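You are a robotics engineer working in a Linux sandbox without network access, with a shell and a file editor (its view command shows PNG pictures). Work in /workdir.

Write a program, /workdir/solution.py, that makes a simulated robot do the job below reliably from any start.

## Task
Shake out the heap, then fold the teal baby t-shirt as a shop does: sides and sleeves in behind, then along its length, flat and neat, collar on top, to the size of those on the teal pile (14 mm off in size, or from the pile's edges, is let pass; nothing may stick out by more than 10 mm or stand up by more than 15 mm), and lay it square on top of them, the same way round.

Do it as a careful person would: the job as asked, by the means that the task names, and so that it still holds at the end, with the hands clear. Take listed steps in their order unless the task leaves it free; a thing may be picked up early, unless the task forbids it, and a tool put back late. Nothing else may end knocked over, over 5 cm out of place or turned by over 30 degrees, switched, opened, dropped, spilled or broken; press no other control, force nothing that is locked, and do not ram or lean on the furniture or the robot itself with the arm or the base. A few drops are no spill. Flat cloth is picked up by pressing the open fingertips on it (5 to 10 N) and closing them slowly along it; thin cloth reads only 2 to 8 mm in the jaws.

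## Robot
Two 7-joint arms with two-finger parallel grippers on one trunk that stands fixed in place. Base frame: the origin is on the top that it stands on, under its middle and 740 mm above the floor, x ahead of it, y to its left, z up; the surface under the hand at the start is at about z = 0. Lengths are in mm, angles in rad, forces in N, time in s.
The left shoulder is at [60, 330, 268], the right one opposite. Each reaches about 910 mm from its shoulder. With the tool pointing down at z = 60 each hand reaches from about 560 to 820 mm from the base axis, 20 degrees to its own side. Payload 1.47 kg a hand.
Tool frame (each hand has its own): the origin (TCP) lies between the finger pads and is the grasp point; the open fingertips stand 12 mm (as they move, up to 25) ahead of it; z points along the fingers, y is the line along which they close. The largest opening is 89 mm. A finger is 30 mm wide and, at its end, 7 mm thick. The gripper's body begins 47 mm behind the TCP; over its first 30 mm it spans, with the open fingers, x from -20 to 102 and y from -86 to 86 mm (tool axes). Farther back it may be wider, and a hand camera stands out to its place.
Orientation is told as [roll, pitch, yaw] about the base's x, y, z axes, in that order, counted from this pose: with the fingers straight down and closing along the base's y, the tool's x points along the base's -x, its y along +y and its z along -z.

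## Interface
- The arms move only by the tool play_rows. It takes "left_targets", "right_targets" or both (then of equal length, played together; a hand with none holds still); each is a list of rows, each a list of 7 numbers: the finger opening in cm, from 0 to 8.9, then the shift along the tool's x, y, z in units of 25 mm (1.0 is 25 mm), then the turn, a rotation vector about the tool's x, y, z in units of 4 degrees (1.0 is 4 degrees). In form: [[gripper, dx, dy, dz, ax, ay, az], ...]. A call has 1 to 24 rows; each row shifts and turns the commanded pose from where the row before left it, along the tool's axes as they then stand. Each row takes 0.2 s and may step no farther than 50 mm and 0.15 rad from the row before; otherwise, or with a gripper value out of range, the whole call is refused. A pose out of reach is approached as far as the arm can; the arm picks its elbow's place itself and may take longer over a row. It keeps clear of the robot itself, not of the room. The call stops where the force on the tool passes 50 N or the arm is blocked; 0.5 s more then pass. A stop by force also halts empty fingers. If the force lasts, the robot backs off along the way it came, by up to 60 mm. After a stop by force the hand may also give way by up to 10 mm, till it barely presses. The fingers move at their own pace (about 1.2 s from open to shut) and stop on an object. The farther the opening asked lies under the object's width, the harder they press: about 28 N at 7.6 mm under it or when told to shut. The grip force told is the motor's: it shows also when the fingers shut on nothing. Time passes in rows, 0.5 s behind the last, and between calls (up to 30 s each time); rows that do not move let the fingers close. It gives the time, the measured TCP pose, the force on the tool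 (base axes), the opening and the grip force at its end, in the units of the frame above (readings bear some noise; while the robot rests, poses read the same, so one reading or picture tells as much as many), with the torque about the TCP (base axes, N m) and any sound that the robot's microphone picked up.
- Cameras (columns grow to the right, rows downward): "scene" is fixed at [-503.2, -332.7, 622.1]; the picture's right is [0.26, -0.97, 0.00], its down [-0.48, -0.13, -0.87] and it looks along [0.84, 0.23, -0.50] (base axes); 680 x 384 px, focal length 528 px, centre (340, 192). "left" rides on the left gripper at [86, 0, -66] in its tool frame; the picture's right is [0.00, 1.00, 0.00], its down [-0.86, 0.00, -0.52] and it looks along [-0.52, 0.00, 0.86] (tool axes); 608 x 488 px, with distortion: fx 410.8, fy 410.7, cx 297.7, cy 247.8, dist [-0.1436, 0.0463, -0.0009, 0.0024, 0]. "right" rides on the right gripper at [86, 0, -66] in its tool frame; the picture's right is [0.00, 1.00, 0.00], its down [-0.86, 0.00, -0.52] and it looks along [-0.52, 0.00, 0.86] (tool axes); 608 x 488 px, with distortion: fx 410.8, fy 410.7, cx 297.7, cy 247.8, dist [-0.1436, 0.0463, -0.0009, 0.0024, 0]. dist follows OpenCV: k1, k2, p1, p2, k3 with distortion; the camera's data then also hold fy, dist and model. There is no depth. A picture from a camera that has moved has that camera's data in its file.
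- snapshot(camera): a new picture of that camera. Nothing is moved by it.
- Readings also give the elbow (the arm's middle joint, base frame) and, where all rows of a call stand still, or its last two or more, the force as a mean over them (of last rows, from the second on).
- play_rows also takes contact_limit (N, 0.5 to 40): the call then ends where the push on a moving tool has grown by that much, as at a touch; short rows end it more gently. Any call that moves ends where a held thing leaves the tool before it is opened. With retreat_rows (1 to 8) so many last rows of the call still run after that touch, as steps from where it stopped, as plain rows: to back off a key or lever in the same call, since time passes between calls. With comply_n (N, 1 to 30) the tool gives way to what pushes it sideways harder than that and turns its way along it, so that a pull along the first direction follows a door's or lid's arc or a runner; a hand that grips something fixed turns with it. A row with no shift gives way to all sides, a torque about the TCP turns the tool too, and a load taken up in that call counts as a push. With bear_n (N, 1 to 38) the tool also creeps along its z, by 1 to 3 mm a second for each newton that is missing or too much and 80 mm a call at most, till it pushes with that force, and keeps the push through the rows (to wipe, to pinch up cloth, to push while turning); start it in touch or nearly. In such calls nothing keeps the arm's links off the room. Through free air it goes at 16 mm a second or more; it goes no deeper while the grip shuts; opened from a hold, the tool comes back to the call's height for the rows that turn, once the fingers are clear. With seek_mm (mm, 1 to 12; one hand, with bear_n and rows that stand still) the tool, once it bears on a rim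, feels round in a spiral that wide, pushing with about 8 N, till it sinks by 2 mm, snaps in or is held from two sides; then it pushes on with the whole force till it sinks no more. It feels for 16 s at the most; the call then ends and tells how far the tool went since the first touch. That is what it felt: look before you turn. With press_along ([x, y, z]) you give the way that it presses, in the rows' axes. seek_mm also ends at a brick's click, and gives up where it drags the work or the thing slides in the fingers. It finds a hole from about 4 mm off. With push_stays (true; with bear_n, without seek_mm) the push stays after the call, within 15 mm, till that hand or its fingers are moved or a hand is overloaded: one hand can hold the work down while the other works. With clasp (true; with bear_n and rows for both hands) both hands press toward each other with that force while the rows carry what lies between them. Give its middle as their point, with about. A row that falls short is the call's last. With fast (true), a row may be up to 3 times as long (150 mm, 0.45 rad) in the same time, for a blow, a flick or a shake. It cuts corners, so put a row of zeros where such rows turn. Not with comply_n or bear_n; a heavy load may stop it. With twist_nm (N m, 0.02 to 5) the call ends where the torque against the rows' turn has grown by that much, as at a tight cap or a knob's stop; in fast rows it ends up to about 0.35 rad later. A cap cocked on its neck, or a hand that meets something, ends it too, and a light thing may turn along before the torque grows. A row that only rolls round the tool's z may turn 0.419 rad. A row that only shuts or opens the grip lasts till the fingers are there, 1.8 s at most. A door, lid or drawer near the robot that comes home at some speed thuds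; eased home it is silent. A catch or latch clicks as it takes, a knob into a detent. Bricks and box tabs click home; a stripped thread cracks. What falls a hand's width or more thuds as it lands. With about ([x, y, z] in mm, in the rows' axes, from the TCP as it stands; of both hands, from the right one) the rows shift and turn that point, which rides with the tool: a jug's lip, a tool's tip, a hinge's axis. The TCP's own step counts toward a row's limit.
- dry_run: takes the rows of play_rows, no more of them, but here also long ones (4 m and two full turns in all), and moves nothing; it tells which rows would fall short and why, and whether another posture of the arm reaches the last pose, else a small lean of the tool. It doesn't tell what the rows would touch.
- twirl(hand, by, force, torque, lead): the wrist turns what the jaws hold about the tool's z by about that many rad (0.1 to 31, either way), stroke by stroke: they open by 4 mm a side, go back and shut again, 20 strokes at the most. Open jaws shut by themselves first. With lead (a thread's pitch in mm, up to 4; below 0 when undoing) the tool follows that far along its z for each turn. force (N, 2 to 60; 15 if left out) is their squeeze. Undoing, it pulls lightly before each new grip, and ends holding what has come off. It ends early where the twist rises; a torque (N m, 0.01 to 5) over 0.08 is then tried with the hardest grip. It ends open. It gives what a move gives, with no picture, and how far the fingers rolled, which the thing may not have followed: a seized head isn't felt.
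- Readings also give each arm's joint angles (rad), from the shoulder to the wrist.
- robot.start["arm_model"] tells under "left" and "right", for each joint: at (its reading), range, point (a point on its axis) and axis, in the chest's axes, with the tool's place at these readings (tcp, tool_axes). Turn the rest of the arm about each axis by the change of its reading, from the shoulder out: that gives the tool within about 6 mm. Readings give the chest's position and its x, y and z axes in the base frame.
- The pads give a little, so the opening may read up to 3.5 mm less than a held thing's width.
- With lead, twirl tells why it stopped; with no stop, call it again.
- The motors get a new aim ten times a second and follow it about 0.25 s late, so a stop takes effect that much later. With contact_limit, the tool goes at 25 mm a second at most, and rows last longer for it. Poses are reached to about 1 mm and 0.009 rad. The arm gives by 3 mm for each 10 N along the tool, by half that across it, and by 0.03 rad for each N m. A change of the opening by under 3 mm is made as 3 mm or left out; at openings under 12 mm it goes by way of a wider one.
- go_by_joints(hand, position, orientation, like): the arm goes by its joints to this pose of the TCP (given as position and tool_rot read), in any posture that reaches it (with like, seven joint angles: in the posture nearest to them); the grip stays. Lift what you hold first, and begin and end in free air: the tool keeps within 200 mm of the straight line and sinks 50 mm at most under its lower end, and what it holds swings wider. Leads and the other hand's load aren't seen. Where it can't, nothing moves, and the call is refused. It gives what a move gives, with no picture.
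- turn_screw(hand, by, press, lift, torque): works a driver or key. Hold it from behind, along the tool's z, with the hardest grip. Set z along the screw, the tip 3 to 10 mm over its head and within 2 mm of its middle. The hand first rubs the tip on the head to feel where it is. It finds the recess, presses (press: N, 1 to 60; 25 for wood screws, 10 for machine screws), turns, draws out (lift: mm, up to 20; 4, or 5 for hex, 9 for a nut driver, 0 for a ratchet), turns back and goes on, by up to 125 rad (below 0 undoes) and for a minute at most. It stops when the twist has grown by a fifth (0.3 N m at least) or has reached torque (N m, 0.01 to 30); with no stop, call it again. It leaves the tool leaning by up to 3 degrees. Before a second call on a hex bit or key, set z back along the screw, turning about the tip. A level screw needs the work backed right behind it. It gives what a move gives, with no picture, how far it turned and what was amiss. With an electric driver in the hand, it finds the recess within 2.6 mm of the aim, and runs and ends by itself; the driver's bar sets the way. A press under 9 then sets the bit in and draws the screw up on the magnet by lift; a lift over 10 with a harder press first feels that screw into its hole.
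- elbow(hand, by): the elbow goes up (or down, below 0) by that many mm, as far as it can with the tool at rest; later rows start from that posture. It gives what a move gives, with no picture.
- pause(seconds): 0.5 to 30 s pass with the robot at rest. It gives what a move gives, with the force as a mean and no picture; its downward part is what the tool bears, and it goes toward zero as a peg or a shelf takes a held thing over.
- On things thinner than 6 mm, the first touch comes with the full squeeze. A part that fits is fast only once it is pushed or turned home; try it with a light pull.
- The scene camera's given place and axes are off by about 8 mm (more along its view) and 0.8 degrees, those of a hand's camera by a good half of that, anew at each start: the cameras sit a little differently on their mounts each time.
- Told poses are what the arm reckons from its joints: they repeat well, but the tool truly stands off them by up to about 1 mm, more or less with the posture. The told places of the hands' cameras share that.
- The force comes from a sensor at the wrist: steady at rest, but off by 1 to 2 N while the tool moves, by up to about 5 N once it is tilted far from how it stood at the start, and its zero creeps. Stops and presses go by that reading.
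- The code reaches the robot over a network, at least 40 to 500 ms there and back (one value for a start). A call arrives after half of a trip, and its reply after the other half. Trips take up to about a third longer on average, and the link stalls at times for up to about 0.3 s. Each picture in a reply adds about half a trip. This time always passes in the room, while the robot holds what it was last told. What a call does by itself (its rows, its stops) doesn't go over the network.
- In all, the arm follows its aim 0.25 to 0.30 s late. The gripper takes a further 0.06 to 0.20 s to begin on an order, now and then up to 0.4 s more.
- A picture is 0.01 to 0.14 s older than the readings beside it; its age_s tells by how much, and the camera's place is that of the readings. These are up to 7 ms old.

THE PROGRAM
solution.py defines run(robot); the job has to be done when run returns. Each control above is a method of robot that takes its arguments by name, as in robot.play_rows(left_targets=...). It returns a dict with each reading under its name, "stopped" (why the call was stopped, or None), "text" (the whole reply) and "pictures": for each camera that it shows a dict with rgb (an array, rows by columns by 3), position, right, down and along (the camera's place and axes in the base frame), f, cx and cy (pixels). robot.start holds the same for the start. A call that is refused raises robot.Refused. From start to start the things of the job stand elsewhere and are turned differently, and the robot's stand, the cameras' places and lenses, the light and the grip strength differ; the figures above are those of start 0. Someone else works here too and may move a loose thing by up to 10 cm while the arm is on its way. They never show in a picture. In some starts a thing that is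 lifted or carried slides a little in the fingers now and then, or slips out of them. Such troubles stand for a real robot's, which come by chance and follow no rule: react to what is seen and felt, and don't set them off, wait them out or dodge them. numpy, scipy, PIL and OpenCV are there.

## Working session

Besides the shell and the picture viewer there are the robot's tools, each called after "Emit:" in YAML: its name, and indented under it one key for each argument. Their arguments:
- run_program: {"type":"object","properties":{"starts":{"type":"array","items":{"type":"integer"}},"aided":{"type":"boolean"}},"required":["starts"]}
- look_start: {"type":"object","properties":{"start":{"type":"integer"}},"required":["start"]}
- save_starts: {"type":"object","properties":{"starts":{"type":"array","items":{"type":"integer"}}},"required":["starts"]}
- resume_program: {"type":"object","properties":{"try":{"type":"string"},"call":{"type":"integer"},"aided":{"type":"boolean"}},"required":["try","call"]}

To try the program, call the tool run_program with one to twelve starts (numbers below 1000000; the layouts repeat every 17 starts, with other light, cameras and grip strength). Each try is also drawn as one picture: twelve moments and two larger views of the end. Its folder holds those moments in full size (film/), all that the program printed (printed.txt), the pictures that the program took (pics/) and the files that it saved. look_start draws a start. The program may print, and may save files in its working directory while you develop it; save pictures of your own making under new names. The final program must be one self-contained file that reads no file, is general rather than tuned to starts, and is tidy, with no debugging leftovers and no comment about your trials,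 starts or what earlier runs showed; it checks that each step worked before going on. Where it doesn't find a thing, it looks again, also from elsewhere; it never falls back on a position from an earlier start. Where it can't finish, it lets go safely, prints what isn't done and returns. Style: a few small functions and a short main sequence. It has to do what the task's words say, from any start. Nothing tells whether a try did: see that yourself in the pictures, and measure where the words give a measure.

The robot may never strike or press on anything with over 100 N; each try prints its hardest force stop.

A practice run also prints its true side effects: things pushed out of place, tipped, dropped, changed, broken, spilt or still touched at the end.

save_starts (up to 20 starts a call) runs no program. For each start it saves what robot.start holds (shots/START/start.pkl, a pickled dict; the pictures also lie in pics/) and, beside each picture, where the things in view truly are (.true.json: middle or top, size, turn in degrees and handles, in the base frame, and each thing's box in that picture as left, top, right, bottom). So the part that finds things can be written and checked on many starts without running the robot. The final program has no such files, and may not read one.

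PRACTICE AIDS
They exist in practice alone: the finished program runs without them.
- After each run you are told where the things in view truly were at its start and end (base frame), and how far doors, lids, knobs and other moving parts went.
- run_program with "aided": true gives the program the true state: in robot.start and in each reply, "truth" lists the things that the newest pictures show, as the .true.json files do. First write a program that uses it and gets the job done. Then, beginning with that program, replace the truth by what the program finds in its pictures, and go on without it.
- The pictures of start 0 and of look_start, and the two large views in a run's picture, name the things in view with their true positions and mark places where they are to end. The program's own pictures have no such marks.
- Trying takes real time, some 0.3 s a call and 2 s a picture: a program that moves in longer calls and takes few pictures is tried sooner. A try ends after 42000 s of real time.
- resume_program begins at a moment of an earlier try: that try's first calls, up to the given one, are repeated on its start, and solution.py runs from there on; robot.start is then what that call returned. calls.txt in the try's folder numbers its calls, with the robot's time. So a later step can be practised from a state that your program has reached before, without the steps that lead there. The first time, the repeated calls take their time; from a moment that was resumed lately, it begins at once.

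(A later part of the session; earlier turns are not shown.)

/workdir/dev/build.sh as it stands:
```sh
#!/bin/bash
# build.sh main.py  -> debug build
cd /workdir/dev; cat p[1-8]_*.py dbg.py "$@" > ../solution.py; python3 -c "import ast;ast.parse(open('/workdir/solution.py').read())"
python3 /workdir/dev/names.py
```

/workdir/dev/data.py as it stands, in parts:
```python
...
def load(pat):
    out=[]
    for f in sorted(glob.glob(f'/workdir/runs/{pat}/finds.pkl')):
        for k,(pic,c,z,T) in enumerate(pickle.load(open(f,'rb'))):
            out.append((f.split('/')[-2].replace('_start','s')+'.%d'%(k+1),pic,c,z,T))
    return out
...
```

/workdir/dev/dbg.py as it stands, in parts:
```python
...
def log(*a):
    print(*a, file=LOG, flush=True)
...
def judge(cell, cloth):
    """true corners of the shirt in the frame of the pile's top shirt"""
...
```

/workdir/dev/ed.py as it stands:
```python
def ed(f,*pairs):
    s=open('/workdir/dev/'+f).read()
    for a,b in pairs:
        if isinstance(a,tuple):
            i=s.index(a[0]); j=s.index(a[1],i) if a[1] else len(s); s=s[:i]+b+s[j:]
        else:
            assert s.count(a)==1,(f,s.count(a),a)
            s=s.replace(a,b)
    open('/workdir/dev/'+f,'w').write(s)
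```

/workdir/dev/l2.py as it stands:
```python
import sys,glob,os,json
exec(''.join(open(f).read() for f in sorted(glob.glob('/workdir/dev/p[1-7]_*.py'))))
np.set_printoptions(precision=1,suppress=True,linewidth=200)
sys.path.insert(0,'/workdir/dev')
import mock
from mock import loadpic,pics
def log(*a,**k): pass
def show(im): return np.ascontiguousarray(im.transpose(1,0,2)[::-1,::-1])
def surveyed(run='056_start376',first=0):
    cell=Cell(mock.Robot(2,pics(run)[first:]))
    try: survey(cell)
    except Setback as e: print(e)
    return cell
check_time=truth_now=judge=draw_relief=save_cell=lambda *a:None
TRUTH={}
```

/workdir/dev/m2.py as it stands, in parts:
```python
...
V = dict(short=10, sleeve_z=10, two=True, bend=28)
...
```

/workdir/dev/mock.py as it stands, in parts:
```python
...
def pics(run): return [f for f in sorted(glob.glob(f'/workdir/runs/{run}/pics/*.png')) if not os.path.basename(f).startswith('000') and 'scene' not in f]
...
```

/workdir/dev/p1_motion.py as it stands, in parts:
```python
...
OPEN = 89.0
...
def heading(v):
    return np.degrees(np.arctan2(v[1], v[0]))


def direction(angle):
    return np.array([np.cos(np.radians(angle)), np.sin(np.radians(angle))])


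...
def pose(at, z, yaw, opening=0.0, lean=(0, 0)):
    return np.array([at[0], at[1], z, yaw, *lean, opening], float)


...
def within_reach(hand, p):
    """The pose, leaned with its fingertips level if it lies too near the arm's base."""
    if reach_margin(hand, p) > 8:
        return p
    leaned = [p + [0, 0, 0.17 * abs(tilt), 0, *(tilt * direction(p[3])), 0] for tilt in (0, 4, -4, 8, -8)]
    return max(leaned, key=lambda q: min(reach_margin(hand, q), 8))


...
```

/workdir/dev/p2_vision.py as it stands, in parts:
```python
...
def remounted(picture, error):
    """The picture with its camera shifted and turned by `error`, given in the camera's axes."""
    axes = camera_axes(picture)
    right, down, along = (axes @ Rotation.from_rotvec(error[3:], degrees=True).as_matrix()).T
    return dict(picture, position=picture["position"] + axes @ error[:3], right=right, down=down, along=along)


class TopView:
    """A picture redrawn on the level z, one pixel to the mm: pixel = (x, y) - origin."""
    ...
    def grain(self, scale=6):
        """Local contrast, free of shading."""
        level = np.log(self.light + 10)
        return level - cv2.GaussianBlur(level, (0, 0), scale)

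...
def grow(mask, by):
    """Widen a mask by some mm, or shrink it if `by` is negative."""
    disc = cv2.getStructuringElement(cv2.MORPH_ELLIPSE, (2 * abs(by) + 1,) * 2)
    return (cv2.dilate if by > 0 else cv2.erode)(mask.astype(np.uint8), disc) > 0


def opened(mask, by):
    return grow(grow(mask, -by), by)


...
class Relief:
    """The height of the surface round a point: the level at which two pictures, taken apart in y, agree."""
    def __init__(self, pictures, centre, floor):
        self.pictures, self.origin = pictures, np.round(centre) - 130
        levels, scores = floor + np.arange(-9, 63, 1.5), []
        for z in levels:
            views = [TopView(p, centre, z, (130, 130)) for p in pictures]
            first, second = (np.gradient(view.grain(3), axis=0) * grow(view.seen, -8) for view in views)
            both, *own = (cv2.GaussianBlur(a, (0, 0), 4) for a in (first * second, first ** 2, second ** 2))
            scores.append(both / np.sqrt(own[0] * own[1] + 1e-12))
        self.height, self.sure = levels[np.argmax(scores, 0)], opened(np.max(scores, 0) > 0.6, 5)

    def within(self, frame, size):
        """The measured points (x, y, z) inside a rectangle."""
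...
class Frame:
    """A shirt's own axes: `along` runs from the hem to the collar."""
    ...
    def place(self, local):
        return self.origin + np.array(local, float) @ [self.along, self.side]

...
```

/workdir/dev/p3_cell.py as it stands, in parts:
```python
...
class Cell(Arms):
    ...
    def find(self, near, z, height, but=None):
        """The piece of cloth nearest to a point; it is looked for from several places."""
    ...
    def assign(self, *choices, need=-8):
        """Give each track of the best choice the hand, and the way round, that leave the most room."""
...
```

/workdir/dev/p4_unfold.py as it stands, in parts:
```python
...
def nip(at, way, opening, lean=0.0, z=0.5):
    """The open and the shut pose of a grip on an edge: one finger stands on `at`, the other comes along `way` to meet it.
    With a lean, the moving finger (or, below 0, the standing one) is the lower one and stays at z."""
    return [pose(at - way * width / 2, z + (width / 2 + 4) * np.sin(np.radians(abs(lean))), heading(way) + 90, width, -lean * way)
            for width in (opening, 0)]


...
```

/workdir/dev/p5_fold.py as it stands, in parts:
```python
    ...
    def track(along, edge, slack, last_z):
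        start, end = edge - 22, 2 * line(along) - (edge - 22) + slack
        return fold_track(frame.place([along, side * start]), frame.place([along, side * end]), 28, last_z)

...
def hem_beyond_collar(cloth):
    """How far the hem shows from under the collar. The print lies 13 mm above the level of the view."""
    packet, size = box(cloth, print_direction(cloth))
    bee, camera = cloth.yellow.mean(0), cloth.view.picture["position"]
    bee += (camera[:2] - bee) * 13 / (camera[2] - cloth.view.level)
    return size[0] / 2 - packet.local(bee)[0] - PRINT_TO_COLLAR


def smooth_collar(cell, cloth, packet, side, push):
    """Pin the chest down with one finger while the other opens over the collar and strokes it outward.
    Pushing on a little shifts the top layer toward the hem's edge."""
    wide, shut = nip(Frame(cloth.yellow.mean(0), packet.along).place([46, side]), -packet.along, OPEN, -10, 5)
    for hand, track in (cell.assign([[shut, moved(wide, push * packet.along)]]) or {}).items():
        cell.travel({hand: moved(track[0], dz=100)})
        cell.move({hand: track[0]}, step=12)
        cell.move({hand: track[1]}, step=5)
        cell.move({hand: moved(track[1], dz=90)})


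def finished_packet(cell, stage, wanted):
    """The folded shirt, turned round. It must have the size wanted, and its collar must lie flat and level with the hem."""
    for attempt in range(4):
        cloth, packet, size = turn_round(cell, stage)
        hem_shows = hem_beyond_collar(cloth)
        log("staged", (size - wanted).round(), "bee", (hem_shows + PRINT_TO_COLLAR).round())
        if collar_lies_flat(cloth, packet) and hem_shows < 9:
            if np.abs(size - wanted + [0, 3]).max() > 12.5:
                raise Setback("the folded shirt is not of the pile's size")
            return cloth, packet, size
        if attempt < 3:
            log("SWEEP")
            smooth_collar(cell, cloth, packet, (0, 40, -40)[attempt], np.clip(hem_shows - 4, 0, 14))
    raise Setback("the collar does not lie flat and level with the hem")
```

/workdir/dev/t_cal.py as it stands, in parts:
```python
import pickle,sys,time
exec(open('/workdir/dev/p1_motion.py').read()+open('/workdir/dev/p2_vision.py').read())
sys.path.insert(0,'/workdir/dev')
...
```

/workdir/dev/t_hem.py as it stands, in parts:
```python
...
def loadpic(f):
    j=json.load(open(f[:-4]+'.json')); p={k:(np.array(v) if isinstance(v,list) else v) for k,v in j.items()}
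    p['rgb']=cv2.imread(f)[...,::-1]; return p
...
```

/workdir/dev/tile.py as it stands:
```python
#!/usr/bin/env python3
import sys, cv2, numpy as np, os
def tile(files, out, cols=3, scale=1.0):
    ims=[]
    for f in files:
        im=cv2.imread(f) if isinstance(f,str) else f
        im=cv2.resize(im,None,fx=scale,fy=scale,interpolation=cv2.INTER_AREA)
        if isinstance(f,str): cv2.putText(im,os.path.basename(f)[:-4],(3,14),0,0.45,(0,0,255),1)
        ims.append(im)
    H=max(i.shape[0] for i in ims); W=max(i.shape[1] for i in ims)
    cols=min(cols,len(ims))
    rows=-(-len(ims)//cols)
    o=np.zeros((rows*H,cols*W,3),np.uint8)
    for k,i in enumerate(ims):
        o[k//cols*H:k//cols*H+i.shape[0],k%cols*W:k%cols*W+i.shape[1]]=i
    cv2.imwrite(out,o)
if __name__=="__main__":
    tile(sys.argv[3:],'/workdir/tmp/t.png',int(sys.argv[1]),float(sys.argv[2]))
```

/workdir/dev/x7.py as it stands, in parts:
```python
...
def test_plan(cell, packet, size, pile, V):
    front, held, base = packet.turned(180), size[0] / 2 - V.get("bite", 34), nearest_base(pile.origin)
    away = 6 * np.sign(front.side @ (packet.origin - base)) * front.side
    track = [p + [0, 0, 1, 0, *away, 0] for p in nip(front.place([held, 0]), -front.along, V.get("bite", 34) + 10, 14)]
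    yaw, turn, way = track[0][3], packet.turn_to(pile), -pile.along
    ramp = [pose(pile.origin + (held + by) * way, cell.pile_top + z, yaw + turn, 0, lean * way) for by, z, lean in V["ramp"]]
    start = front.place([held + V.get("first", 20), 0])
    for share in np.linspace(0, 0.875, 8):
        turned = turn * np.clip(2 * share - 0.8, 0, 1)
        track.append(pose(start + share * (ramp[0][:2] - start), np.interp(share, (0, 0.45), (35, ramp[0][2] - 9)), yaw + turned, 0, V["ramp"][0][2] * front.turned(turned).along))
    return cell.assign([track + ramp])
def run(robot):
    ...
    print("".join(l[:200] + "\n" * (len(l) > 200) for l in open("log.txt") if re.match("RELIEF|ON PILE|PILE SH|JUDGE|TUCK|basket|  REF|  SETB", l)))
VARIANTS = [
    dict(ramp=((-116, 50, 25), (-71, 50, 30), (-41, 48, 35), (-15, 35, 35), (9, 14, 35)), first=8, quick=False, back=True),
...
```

```bash
cd /workdir; cat > dev/t_rel3.py <<'E'
exec(open('/workdir/dev/l2.py').read())
import pickle
def rel(pictures,centre,floor):
    levels=floor+np.arange(-9,63,1.5); S=[[] for _ in MODES]
    for z in levels:
        views=[TopView(p,centre,z,(130,130)) for p in pictures]
        G=[np.gradient(v.grain(3),axis=0)*grow(v.seen,-8) for v in views]
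        for s,m in zip(S,MODES):
            first,second=[m(g,v) for g,v in zip(G,views)]
            both,*own=(cv2.GaussianBlur(a,(0,0),4) for a in (first*second,first**2,second**2))
            s.append(both/np.sqrt(own[0]*own[1]+1e-12))
    return [(levels[np.argmax(s,0)],opened(np.max(s,0)>0.6,5)) for s in S]
def clothy(v):
    return ~grow(opened(~v.teal&(v.tint<0.045),3),7)
MODES=[lambda g,v:g, lambda g,v:np.clip(g,-0.008,0.008), lambda g,v:g*clothy(v)]
ims=[]
for run,ks in (('058_start427',(0,6,14,27)),('057_start410',(0,2)),('053_start357',(-1,)),('053_start360',(1,-1)),('053_start363',(1,-1)),('053_start366',(1,))):
    if not os.path.exists(f'/workdir/runs/{run}/finds.pkl'): continue
    F=pickle.load(open(f'/workdir/runs/{run}/finds.pkl','rb'))
    P=[(a,b) for a,b in zip(F,F[1:]) if a[2]==b[2] and 33<a[2]<41 and a[0]['position'][1]>b[0]['position'][1]+50]
    for k in ks:
        if k>=len(P): continue
        a,b=P[k]; c,ang=max(a[3]['piles'],key=lambda p:p[0][2]); pile=Frame(c[:2],direction(ang))
        out=[]
        for h,sure in rel([a[0],b[0]],a[1],a[2]):
            r=Relief.__new__(Relief); r.height,r.sure,r.origin=h,sure,np.round(a[1])-130
            p=r.within(pile,[166,151]); out.append((len(p),np.percentile(p[:,2]-a[2],[50,99]).round().tolist()))
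            col=cv2.applyColorMap(np.clip((h-a[2])*6,0,255).astype(np.uint8),cv2.COLORMAP_JET); col[~sure]=0; ims.append(show(col))
        print(run,k,out,'true',a[3]['top_z']-a[2])
ims+=[ims[0]*0]*(-len(ims)%6)
cv2.imwrite('/workdir/tmp/t.png',np.vstack([np.hstack(ims[i:i+6]) for i in range(0,len(ims),6)]))
E
ls -d runs/053*; time python3 dev/t_rel3.py
```

```text
runs/053_start357
runs/053_start358
runs/053_start360
runs/053_start361
runs/053_start362
runs/053_start363
runs/053_start364
runs/053_start365
runs/053_start367
runs/053_start369
runs/053_start370
runs/053_start373
058_start427 0 [(22026, [24.0, 33.0]), (21891, [24.0, 33.0]), (18160, [24.0, 33.0])] true 36.0
058_start427 6 [(21990, [22.0, 33.0]), (21505, [24.0, 32.0]), (18904, [24.0, 30.0])] true 32.0
058_start427 14 [(21538, [22.0, 36.0]), (21034, [22.0, 28.0]), (19199, [22.0, 28.0])] true 31.0
058_start427 27 [(21514, [24.0, 42.0]), (20773, [24.0, 32.0]), (18993, [24.0, 32.0])] true 31.0
057_start410 0 [(21663, [24.0, 40.0]), (21108, [24.0, 40.0]), (19819, [22.0, 40.0])] true 43.5
057_start410 2 [(22198, [24.0, 36.0]), (21894, [24.0, 36.0]), (20422, [24.0, 36.0])] true 41.5
053_start363 1 [(22051, [20.0, 28.0]), (21774, [20.0, 28.0]), (20185, [20.0, 30.0])] true 31.5
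053_start363 -1 [(22166, [21.0, 28.0]), (21499, [22.0, 30.0]), (19439, [22.0, 32.0])] true 34.5
real	0m13.555s
user	0m13.304s
sys	0m0.328s
```

View /workdir/tmp/t.png

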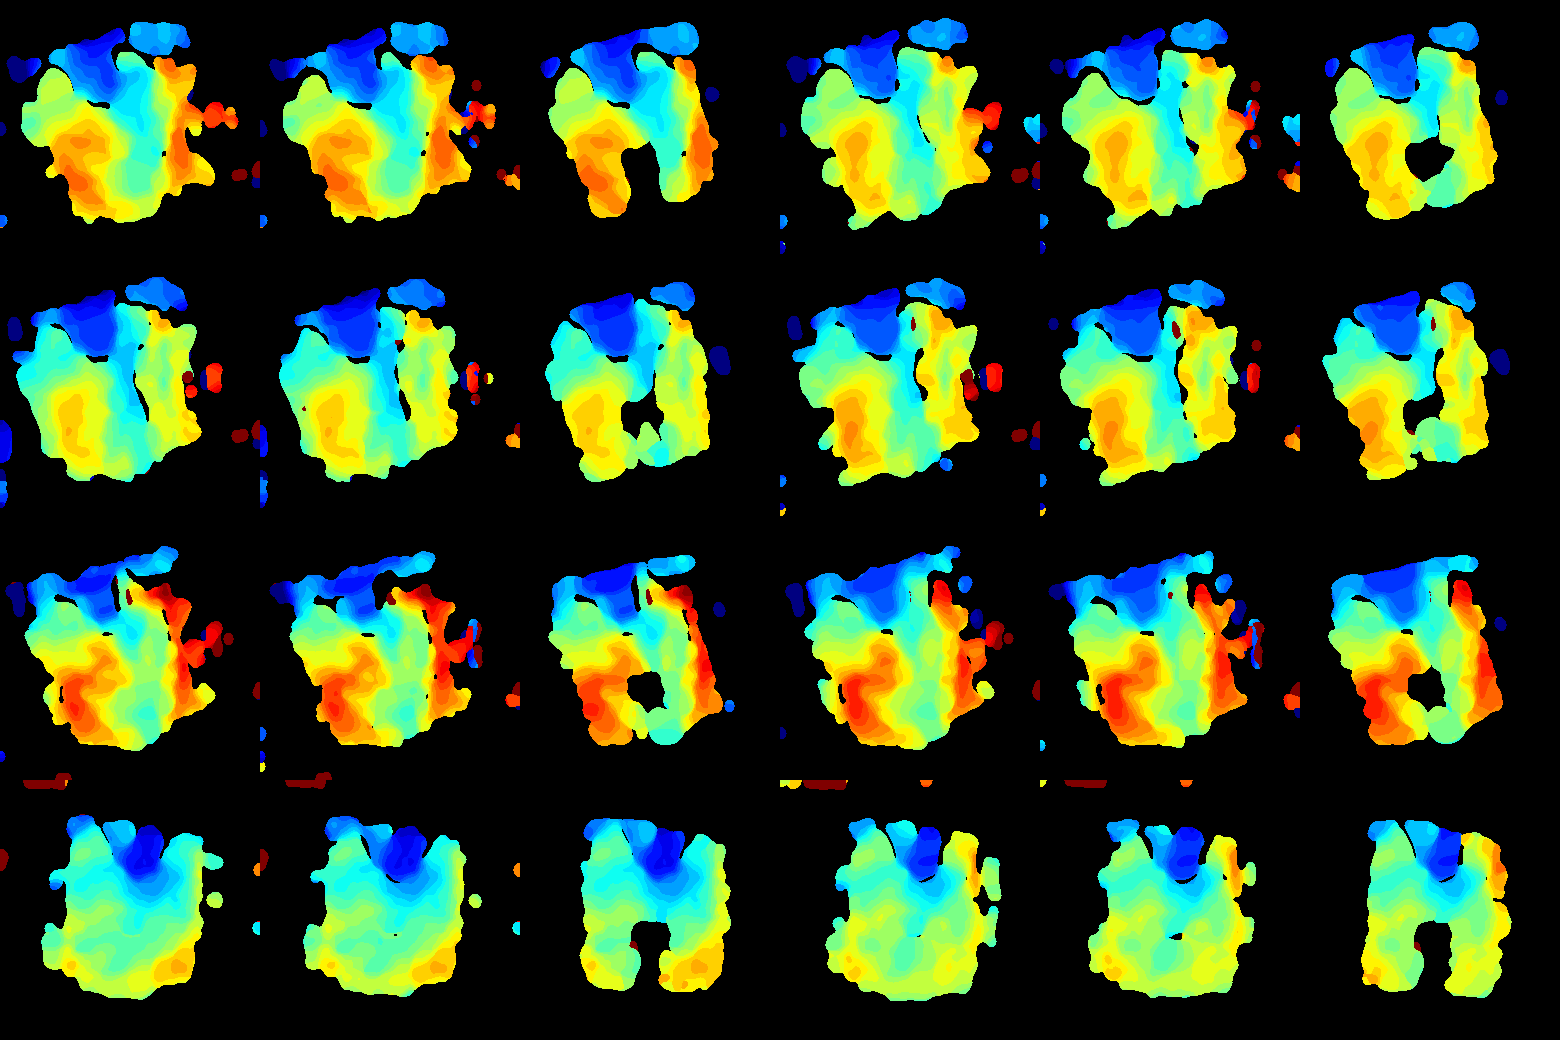

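```bash
cd /workdir; cat > dev/t_rel4.py <<'E'
exec(open('/workdir/dev/t_rel3.py').read().split('ims=[]')[0])
MODES=MODES[:2]
for f in sorted(glob.glob('/workdir/runs/0[45][237]*/finds.pkl')):
    try: F=pickle.load(open(f,'rb'))
    except Exception: continue
    P=[(a,b) for a,b in zip(F,F[1:]) if a[2]==b[2] and 33<a[2]<41 and a[0]['position'][1]>b[0]['position'][1]+50]
    for a,b in P[-1:]:
        c,ang=max(a[3]['piles'],key=lambda p:p[0][2]); pile=Frame(c[:2],direction(ang)); out=[]
        for h,sure in rel([a[0],b[0]],a[1],a[2]):
            r=Relief.__new__(Relief); r.height,r.sure,r.origin=h,sure,np.round(a[1])-130
            p=r.within(pile,[166,151]); out.append((len(p),np.percentile(p[:,2]-a[2],[50,99]).round(1).tolist()))
        print(f.split('/')[-2],out,'true',a[3]['top_z']-a[2])
for d in sorted(glob.glob('/workdir/runs/05[46]_*')):
    P=[loadpic(f) for f in pics(d.split('/')[-1])[:12]]
    if len(P)<12: continue
    cell=surveyed(d.split('/')[-1])
    a,b=[remounted(p,cell.mount['right']) for p in P[9:11]]
    if a['position'][1]<b['position'][1]+50: continue
    at=(a['position']+b['position'])[:2]/2-[25,0]; out=[]
    for h,sure in rel([a,b],at,20):
        r=Relief.__new__(Relief); r.height,r.sure,r.origin=h,sure,np.round(at)-130
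        p=r.within(Frame(at,[1,0]),120); out.append((len(p),np.percentile(p[:,2],90)))
    print(d.split('/')[-1],out,'wall',cell.wall,cell.spot.origin,heading(cell.spot.along))
E
time python3 dev/t_rel4.py
```

```text
042_start341 [(22026, [25.5, 34.5]), (21449, [25.5, 34.5])] true 35.0
042_start343 [(21258, [24.0, 27.0]), (20469, [24.0, 27.0])] true 28.0
042_start344 [(21929, [22.5, 28.5]), (21244, [24.0, 28.5])] true 29.5
042_start345 [(22758, [24.0, 28.5]), (22453, [24.0, 28.5])] true 27.5
042_start347 [(22584, [22.5, 28.5]), (22739, [22.5, 30.0])] true 27.5
042_start349 [(22422, [25.5, 31.5]), (21831, [25.5, 31.5])] true 32.5
042_start351 [(22291, [24.0, 28.5]), (21725, [24.0, 28.5])] true 31.5
042_start355 [(22734, [22.5, 28.5]), (22662, [22.5, 28.5])] true 32.0
042_start356 [(23259, [24.0, 28.5]), (23045, [24.0, 30.0])] true 31.5
052_start343 [(23283, [24.0, 28.5]), (22285, [24.0, 28.5])] true 29.0
053_start358 [(22562, [24.0, 28.5]), (22253, [24.0, 28.5])] true 31.0
053_start361 [(22155, [21.0, 28.5]), (21768, [21.0, 28.5])] true 32.0
053_start362 [(22673, [21.0, 27.0]), (22222, [21.0, 27.0])] true 29.5
053_start363 [(22166, [21.0, 28.5]), (21499, [22.5, 30.0])] true 34.5
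053_start364 [(22703, [21.0, 27.0]), (22412, [21.0, 28.5])] true 30.0
053_start369 [(22085, [22.5, 28.5]), (21643, [22.5, 28.5])] true 29.5
053_start370 [(22703, [22.5, 28.5]), (22606, [22.5, 28.5])] true 31.0
053_start373 [(22113, [24.0, 28.5]), (21281, [24.0, 30.0])] true 35.0
057_start410 [(22198, [24.0, 36.0]), (21894, [24.0, 36.0])] true 41.5
057_start427 [(22340, [22.5, 34.5]), (22192, [22.5, 34.5])] true 34.0
054_start374 [(14231, np.float64(38.0)), (14225, np.float64(38.0))] wall 619.0 [256.   0.] 0.0
054_start375 [(14334, np.float64(39.5)), (14396, np.float64(39.5))] wall 619.0 [256.   0.] 0.0
054_start377 [(14170, np.float64(42.5)), (14133, np.float64(42.5))] wall 620.0 [256.   0.] 0.0
054_start378 [(12914, np.float64(38.0)), (13009, np.float64(38.0))] wall 619.0 [256.   0.] 0.0
054_start380 [(14316, np.float64(38.0)), (14276, np.float64(38.0))] wall 618.0 [256.   0.] 0.0
054_start382 [(14400, np.float64(38.0)), (14400, np.float64(38.0))] wall 619.0 [254.   0.] 0.0
054_start383 [(14373, np.float64(38.0)), (14370, np.float64(38.0))] wall 618.0 [256.   0.] 0.0
054_start385 [(14365, np.float64(39.5)), (14290, np.float64(39.5))] wall 619.0 [256.   0.] 0.0
054_start386 [(12364, np.float64(36.5)), (12090, np.float64(36.5))] wall 619.0 [256.   0.] 0.0
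054_start388 [(14345, np.float64(38.0)), (14374, np.float64(38.0))] wall 619.0 [258.   0.] 0.0
054_start389 [(14265, np.float64(38.0)), (14284, np.float64(38.0))] wall 615.0 [256.   0.] 0.0
054_start390 [(14148, np.float64(41.0)), (14136, np.float64(41.0))] wall 619.0 [256.   0.] 0.0
056_start379 [(12993, np.float64(38.0)), (13201, np.float64(38.0))] wall 618.0 [256.   0.] 0.0
056_start381 [(14334, np.float64(38.0)), (14303, np.float64(38.0))] wall 620.0 [256.   0.] 0.0
056_start384 [(13977, np.float64(39.5)), (13954, np.float64(39.5))] wall 619.0 [254.   0.] 0.0
056_start387 [(12743, np.float64(36.5)), (12389, np.float64(36.5))] wall 620.0 [256.   0.] 0.0
056_start396 [(14139, np.float64(38.0)), (14202, np.float64(38.0))] wall 619.0 [256.   0.] 0.0
056_start398 [(12969, np.float64(38.0)), (13006, np.float64(38.0))] wall 618.0 [256.   0.] 0.0
056_start401 [(14255, np.float64(36.5)), (14273, np.float64(36.5))] wall 619.0 [256.   0.] 0.0
056_start404 [(13425, np.float64(38.0)), (13140, np.float64(38.0))] wall 619.0 [258.   0.] 0.0
real	3m11.970s
user	3m19.648s
sys	0m2.418s
```

```bash
cd /workdir; PYTHONPATH=/workdir/dev python3 - <<'E'
from ed import ed
ed('p2_vision.py',
("(np.gradient(view.grain(3), axis=0) * grow(view.seen, -8) for view in views)","(np.gradient(view.grain(3), axis=0).clip(-0.008, 0.008) * grow(view.seen, -8) for view in views)"))
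ed('x7.py',
("    return cell.assign([track + ramp])","    track = np.array(track + ramp)\n    track[2:, 4:6] += V.get('keep', 1) * away\n    return cell.assign([track])"),
(("VARIANTS = [",None),'''VARIANTS = [None,
    dict(ramp=((-116, 50, 25), (-71, 50, 30), (-41, 48, 35), (-13, 35, 35), (12, 14, 35)), first=8),
    dict(ramp=((-116, 32, 30), (-71, 32, 35), (-41, 30, 40), (-13, 24, 40), (12, 14, 40)), first=8),
]
'''))
E
dev/build.sh x7.py
```

```text
(no output)
```

Emit:
resume_program:
  try: "057_start427"
  call: 187
  aided: true

```text
start 427: the program ran to its end; ended at 498 s after 28 calls; force stops 0; side effects: cloth basket was pushed out of place; picture: runs/059_start427/film.png
truly, at the start (base frame, mm): teal baby t-shirt middle [83.0, 144.0, 32.0], its own corners (two of the hem, then the upper outer ends) [[36.0, 108.0, 2.0], [69.0, 121.0, 2.0], [165.0, 93.0, 5.0], [47.0, 217.0, 6.0]], the middle of its top edge [167.0, 189.0, 8.0], 23% lying open; box leaflet middle [487.0, 430.0, 133.0], turned -90.0 degrees; small wicker basket middle [413.0, -100.0, 35.0], turned -90.0 degrees; purple washcloth middle [419.0, -109.0, 28.0], its own corners [[429.0, -101.0, 11.0], [513.0, -73.0, 19.0], [518.0, -52.0, 27.0], [309.0, -48.0, 27.0]], 25% lying open
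truly, at the end (base frame, mm): teal baby t-shirt middle [46.0, -167.0, 51.0], its own corners (two of the hem, then the upper outer ends) [[130.0, -113.0, 52.0], [143.0, -187.0, 52.0], [63.0, -150.0, 51.0], [30.0, -113.0, 49.0]], the middle of its top edge [115.0, -142.0, 46.0], 31% lying open; folded baby t-shirt middle [51.0, -175.0, 30.0], turned -79.0 degrees; folded baby t-shirt middle [60.0, -163.0, 10.0], turned -81.0 degrees; box leaflet middle [493.0, 434.0, 133.0], turned -89.0 degrees
057_start427 variant 1
{'ramp': ((-116, 50, 25), (-71, 50, 30), (-41, 48, 35), (-13, 35, 35), (12, 14, 35)), 'first': 8}
tuck
PILE SHIFT [ 0. -0.] 0 0.57
RELIEF [10. 22. 30. 33.] true 32.0
ON PILE [-3.  2.] 2 0.85 beyond [ 6. 11. -3. -3.] hem 17
JUDGE corners [[-84, 76], [-76, -67], [95, -69], [91, 91]] own [[89, 46], [88, -29], [17, 22], [-9, 65]] neck [69. 20.] top 32.0 pile [51, -175, 30] 11
```

Emit:
resume_program:
  try: "057_start427"
  call: 187
  aided: true

```text
start 427: the program ran to its end; ended at 499 s after 28 calls; force stops 0; side effects: cloth basket was pushed out of place; picture: runs/060_start427/film.png
truly, at the start (base frame, mm): teal baby t-shirt middle [83.0, 144.0, 32.0], its own corners (two of the hem, then the upper outer ends) [[36.0, 108.0, 2.0], [69.0, 121.0, 2.0], [165.0, 93.0, 5.0], [47.0, 217.0, 6.0]], the middle of its top edge [167.0, 189.0, 8.0], 23% lying open; box leaflet middle [487.0, 430.0, 133.0], turned -90.0 degrees; small wicker basket middle [413.0, -100.0, 35.0], turned -90.0 degrees; purple washcloth middle [419.0, -109.0, 28.0], its own corners [[429.0, -101.0, 11.0], [513.0, -73.0, 19.0], [518.0, -52.0, 27.0], [309.0, -48.0, 27.0]], 25% lying open
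truly, at the end (base frame, mm): teal baby t-shirt middle [44.0, -167.0, 51.0], its own corners (two of the hem, then the upper outer ends) [[130.0, -112.0, 46.0], [143.0, -186.0, 46.0], [64.0, -149.0, 49.0], [29.0, -111.0, 49.0]], the middle of its top edge [111.0, -141.0, 47.0], 30% lying open; folded baby t-shirt middle [35.0, -179.0, 30.0], turned -76.0 degrees; folded baby t-shirt middle [57.0, -164.0, 10.0], turned -81.0 degrees; box leaflet middle [493.0, 434.0, 133.0], turned -89.0 degrees
057_start427 variant 2
{'ramp': ((-116, 32, 30), (-71, 32, 35), (-41, 30, 40), (-13, 24, 40), (12, 14, 40)), 'first': 8}
tuck
PILE SHIFT [-13.  -3.] -1 0.51
RELIEF [ 9. 22. 30. 33.] true 32.0
ON PILE [-6.  3.] 3 0.88 beyond [ 2. 13.  8. -4.] hem 15
JUDGE corners [[-65, 81], [-64, -62], [106, -71], [108, 83]] own [[108, 42], [103, -33], [35, 22], [11, 67]] neck [83. 18.] top 32.0 pile [35, -179, 30] 14
```

```bash
cd /workdir; python3 dev/tile.py 4 0.9 runs/059_start427/o02* runs/059_start427/o04* $(ls runs/059_start427/pics/*right.png | sed -n '3p') $(ls runs/059_start427/pics/*scene.png | tail -1) runs/060_start427/o02* runs/060_start427/o04* $(ls runs/060_start427/pics/*right.png | sed -n '3p') $(ls runs/060_start427/pics/*scene.png | tail -1)
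```

```text
(no output)
```

View /workdir/tmp/t.png

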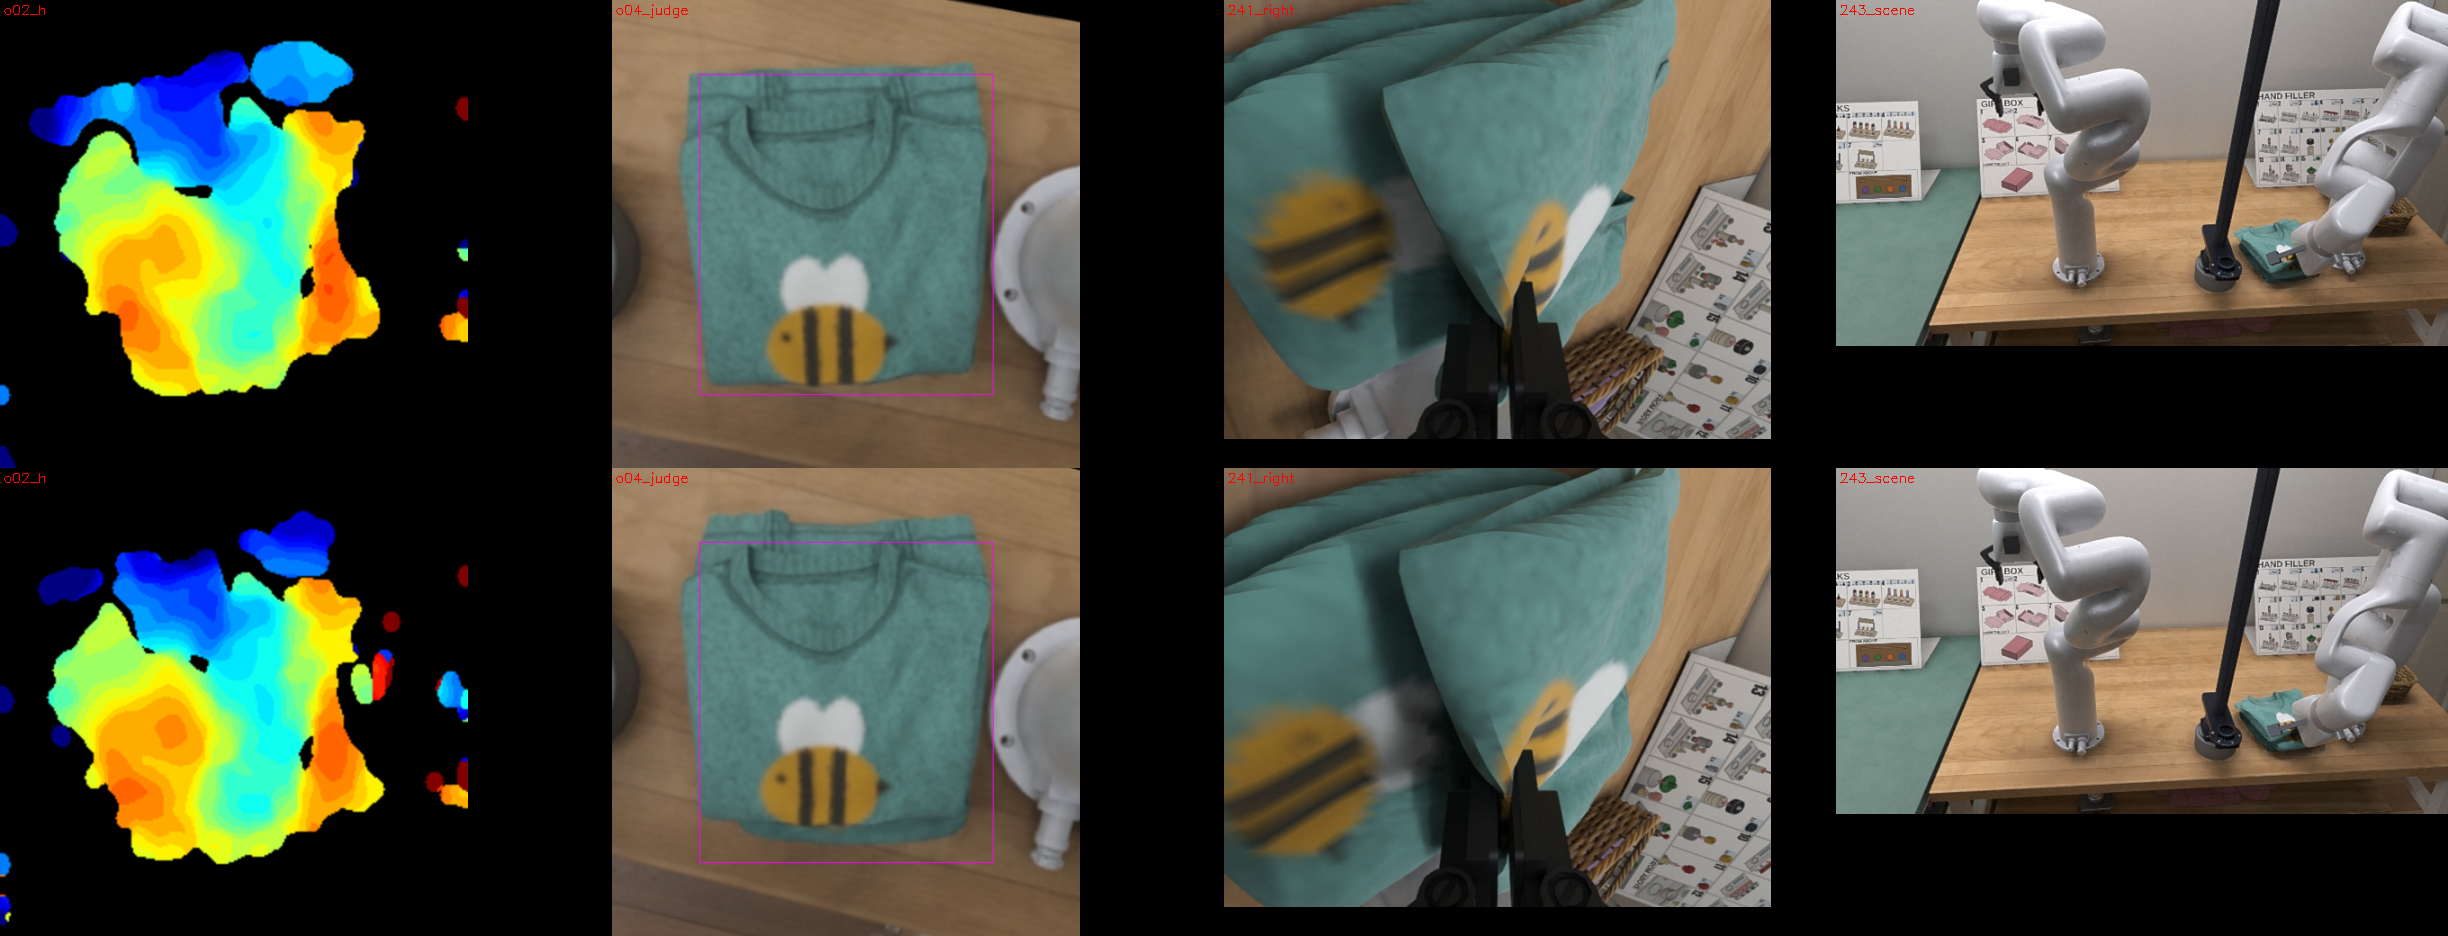

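```bash
cd /workdir; PYTHONPATH=/workdir/dev python3 - <<'E'
from ed import ed
ed('p1_motion.py',("for tilt in (0, 4, -4, 8, -8)]","for tilt in (0, 4, -4, 8, -8, 13, -13)]"))
ed('p5_fold.py',
("def smooth_collar(cell, cloth, packet, side, push):","def smooth_collar(cell, cloth, packet, side, floor=0):"),
("""    wide, shut = nip(Frame(cloth.yellow.mean(0), packet.along).place([46, side]), -packet.along, OPEN, -10, 5)
""","""    push = np.clip(hem_beyond_collar(cloth) - 4, 0, 14)
    wide, shut = nip(Frame(cloth.yellow.mean(0), packet.along).place([46, side]), -packet.along, OPEN, -10, floor + 5)
"""),
("(0, 40, -40)[attempt], np.clip(hem_shows - 4, 0, 14))","(0, 40, -40)[attempt])"))
ed('x7.py',
("pose(pile.origin + (held + by) * way,","pose(pile.place([0, V.get('aside', 0)]) + (held + by) * way,"),
(("VARIANTS = [",None),'''def stroke(cell, pile, size):
    cloth = cell.find(pile.origin, cell.pile_top + 11, 400)
    log("ON PILE hem", round(hem_beyond_collar(cloth)))
    judge(cell, cloth)
    smooth_collar(cell, cloth, pile, 0, cell.pile_top)
VARIANTS = [None, None, None,
    dict(ramp=((-116, 87, 12), (-71, 90, 14), (-41, 90, 20), (-12, 59, 28), (13, 14, 35)), aside=-5, after=stroke),
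    dict(ramp=((-116, 62, 25), (-71, 62, 30), (-41, 60, 35), (-13, 40, 35), (12, 14, 35)), first=8, aside=-5, after=stroke),
]
'''))
E
dev/build.sh x7.py
```

```text
(no output)
```

Emit:
resume_program:
  try: "057_start427"
  call: 187
  aided: true

```text
start 427: the program ran to its end; ended at 520 s after 37 calls; force stops 0; side effects: cloth basket was pushed out of place; picture: runs/061_start427/film.png
truly, at the start (base frame, mm): teal baby t-shirt middle [83.0, 144.0, 32.0], its own corners (two of the hem, then the upper outer ends) [[36.0, 108.0, 2.0], [69.0, 121.0, 2.0], [165.0, 93.0, 5.0], [47.0, 217.0, 6.0]], the middle of its top edge [167.0, 189.0, 8.0], 23% lying open; box leaflet middle [487.0, 430.0, 133.0], turned -90.0 degrees; small wicker basket middle [413.0, -100.0, 35.0], turned -90.0 degrees; purple washcloth middle [419.0, -109.0, 28.0], its own corners [[429.0, -101.0, 11.0], [513.0, -73.0, 19.0], [518.0, -52.0, 27.0], [309.0, -48.0, 27.0]], 25% lying open
truly, at the end (base frame, mm): teal baby t-shirt middle [49.0, -173.0, 50.0], its own corners (two of the hem, then the upper outer ends) [[131.0, -120.0, 36.0], [144.0, -196.0, 33.0], [66.0, -156.0, 51.0], [32.0, -117.0, 50.0]], the middle of its top edge [118.0, -152.0, 41.0], 29% lying open; folded baby t-shirt middle [19.0, -175.0, 30.0], turned -82.0 degrees; folded baby t-shirt middle [60.0, -163.0, 10.0], turned -81.0 degrees; box leaflet middle [493.0, 434.0, 133.0], turned -89.0 degrees
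057_start427 variant 3
{'ramp': ((-116, 87, 12), (-71, 90, 14), (-41, 90, 20), (-12, 59, 28), (13, 14, 35)), 'aside': -5, 'after': <function stroke at 0x7fed38a9e160>}
tuck
PILE SHIFT [-32.   1.] -7 0.68
ON PILE hem 16
JUDGE corners [[-56, 63], [-42, -77], [126, -71], [112, 83]] own [[118, 40], [120, -35], [45, 13], [18, 55]] neck [100.  11.] top 35.0 pile [19, -176, 30] 8
RELIEF [12. 22. 32. 40.] true 32.0
ON PILE [ 2. -4.] 0 0.93 beyond [-2.  4. 24.  7.] hem 13
JUDGE corners [[-52, 63], [-42, -77], [127, -75], [113, 83]] own [[119, 39], [121, -38], [49, 12], [21, 56]] neck [101.   9.] top 32.0 pile [19, -175, 30] 8
```

Emit:
resume_program:
  try: "057_start427"
  call: 187
  aided: true

```text
start 427: the program ran to its end; ended at 520 s after 37 calls; force stops 0; side effects: cloth basket was pushed out of place; picture: runs/062_start427/film.png
truly, at the start (base frame, mm): teal baby t-shirt middle [83.0, 144.0, 32.0], its own corners (two of the hem, then the upper outer ends) [[36.0, 108.0, 2.0], [69.0, 121.0, 2.0], [165.0, 93.0, 5.0], [47.0, 217.0, 6.0]], the middle of its top edge [167.0, 189.0, 8.0], 23% lying open; box leaflet middle [487.0, 430.0, 133.0], turned -90.0 degrees; small wicker basket middle [413.0, -100.0, 35.0], turned -90.0 degrees; purple washcloth middle [419.0, -109.0, 28.0], its own corners [[429.0, -101.0, 11.0], [513.0, -73.0, 19.0], [518.0, -52.0, 27.0], [309.0, -48.0, 27.0]], 25% lying open
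truly, at the end (base frame, mm): teal baby t-shirt middle [51.0, -174.0, 51.0], its own corners (two of the hem, then the upper outer ends) [[136.0, -123.0, 51.0], [146.0, -200.0, 51.0], [69.0, -157.0, 50.0], [36.0, -117.0, 50.0]], the middle of its top edge [121.0, -154.0, 46.0], 30% lying open; folded baby t-shirt middle [51.0, -174.0, 30.0], turned -79.0 degrees; folded baby t-shirt middle [60.0, -163.0, 10.0], turned -81.0 degrees; box leaflet middle [493.0, 434.0, 133.0], turned -89.0 degrees
057_start427 variant 4
{'ramp': ((-116, 62, 25), (-71, 62, 30), (-41, 60, 35), (-13, 40, 35), (12, 14, 35)), 'first': 8, 'aside': -5, 'after': <function stroke at 0x7efcbd376160>}
tuck
PILE SHIFT [ 0. -0.] 0 0.61
ON PILE hem 17
JUDGE corners [[-81, 71], [-79, -70], [92, -81], [94, 82]] own [[90, 34], [87, -41], [18, 13], [-7, 57]] neck [70. 10.] top 33.0 pile [51, -175, 30] 11
RELIEF [10. 22. 32. 33.] true 32.0
ON PILE [ 4. -4.] -1 0.92 beyond [ 6.  3. -8. 10.] hem 9
JUDGE corners [[-77, 72], [-78, -69], [92, -83], [96, 80]] own [[93, 34], [88, -44], [21, 13], [-4, 59]] neck [73.  6.] top 32.0 pile [51, -174, 30] 11
```

```bash
cd /workdir; grep -h "assign" runs/06[12]_start427/log.txt; python3 dev/tile.py 3 0.8 runs/061_start427/o0[346]* runs/062_start427/o0[346]*
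```

```text
  assign least 14 {'right': [202.0, -137.0, 8.0, 277.0]}
  assign least 2 {'right': [27.0, -172.0, 46.0, 281.0]}
  assign least 9 {'right': [202.0, -137.0, 8.0, 277.0]}
  assign least 3 {'right': [34.0, -172.0, 46.0, 281.0]}
```

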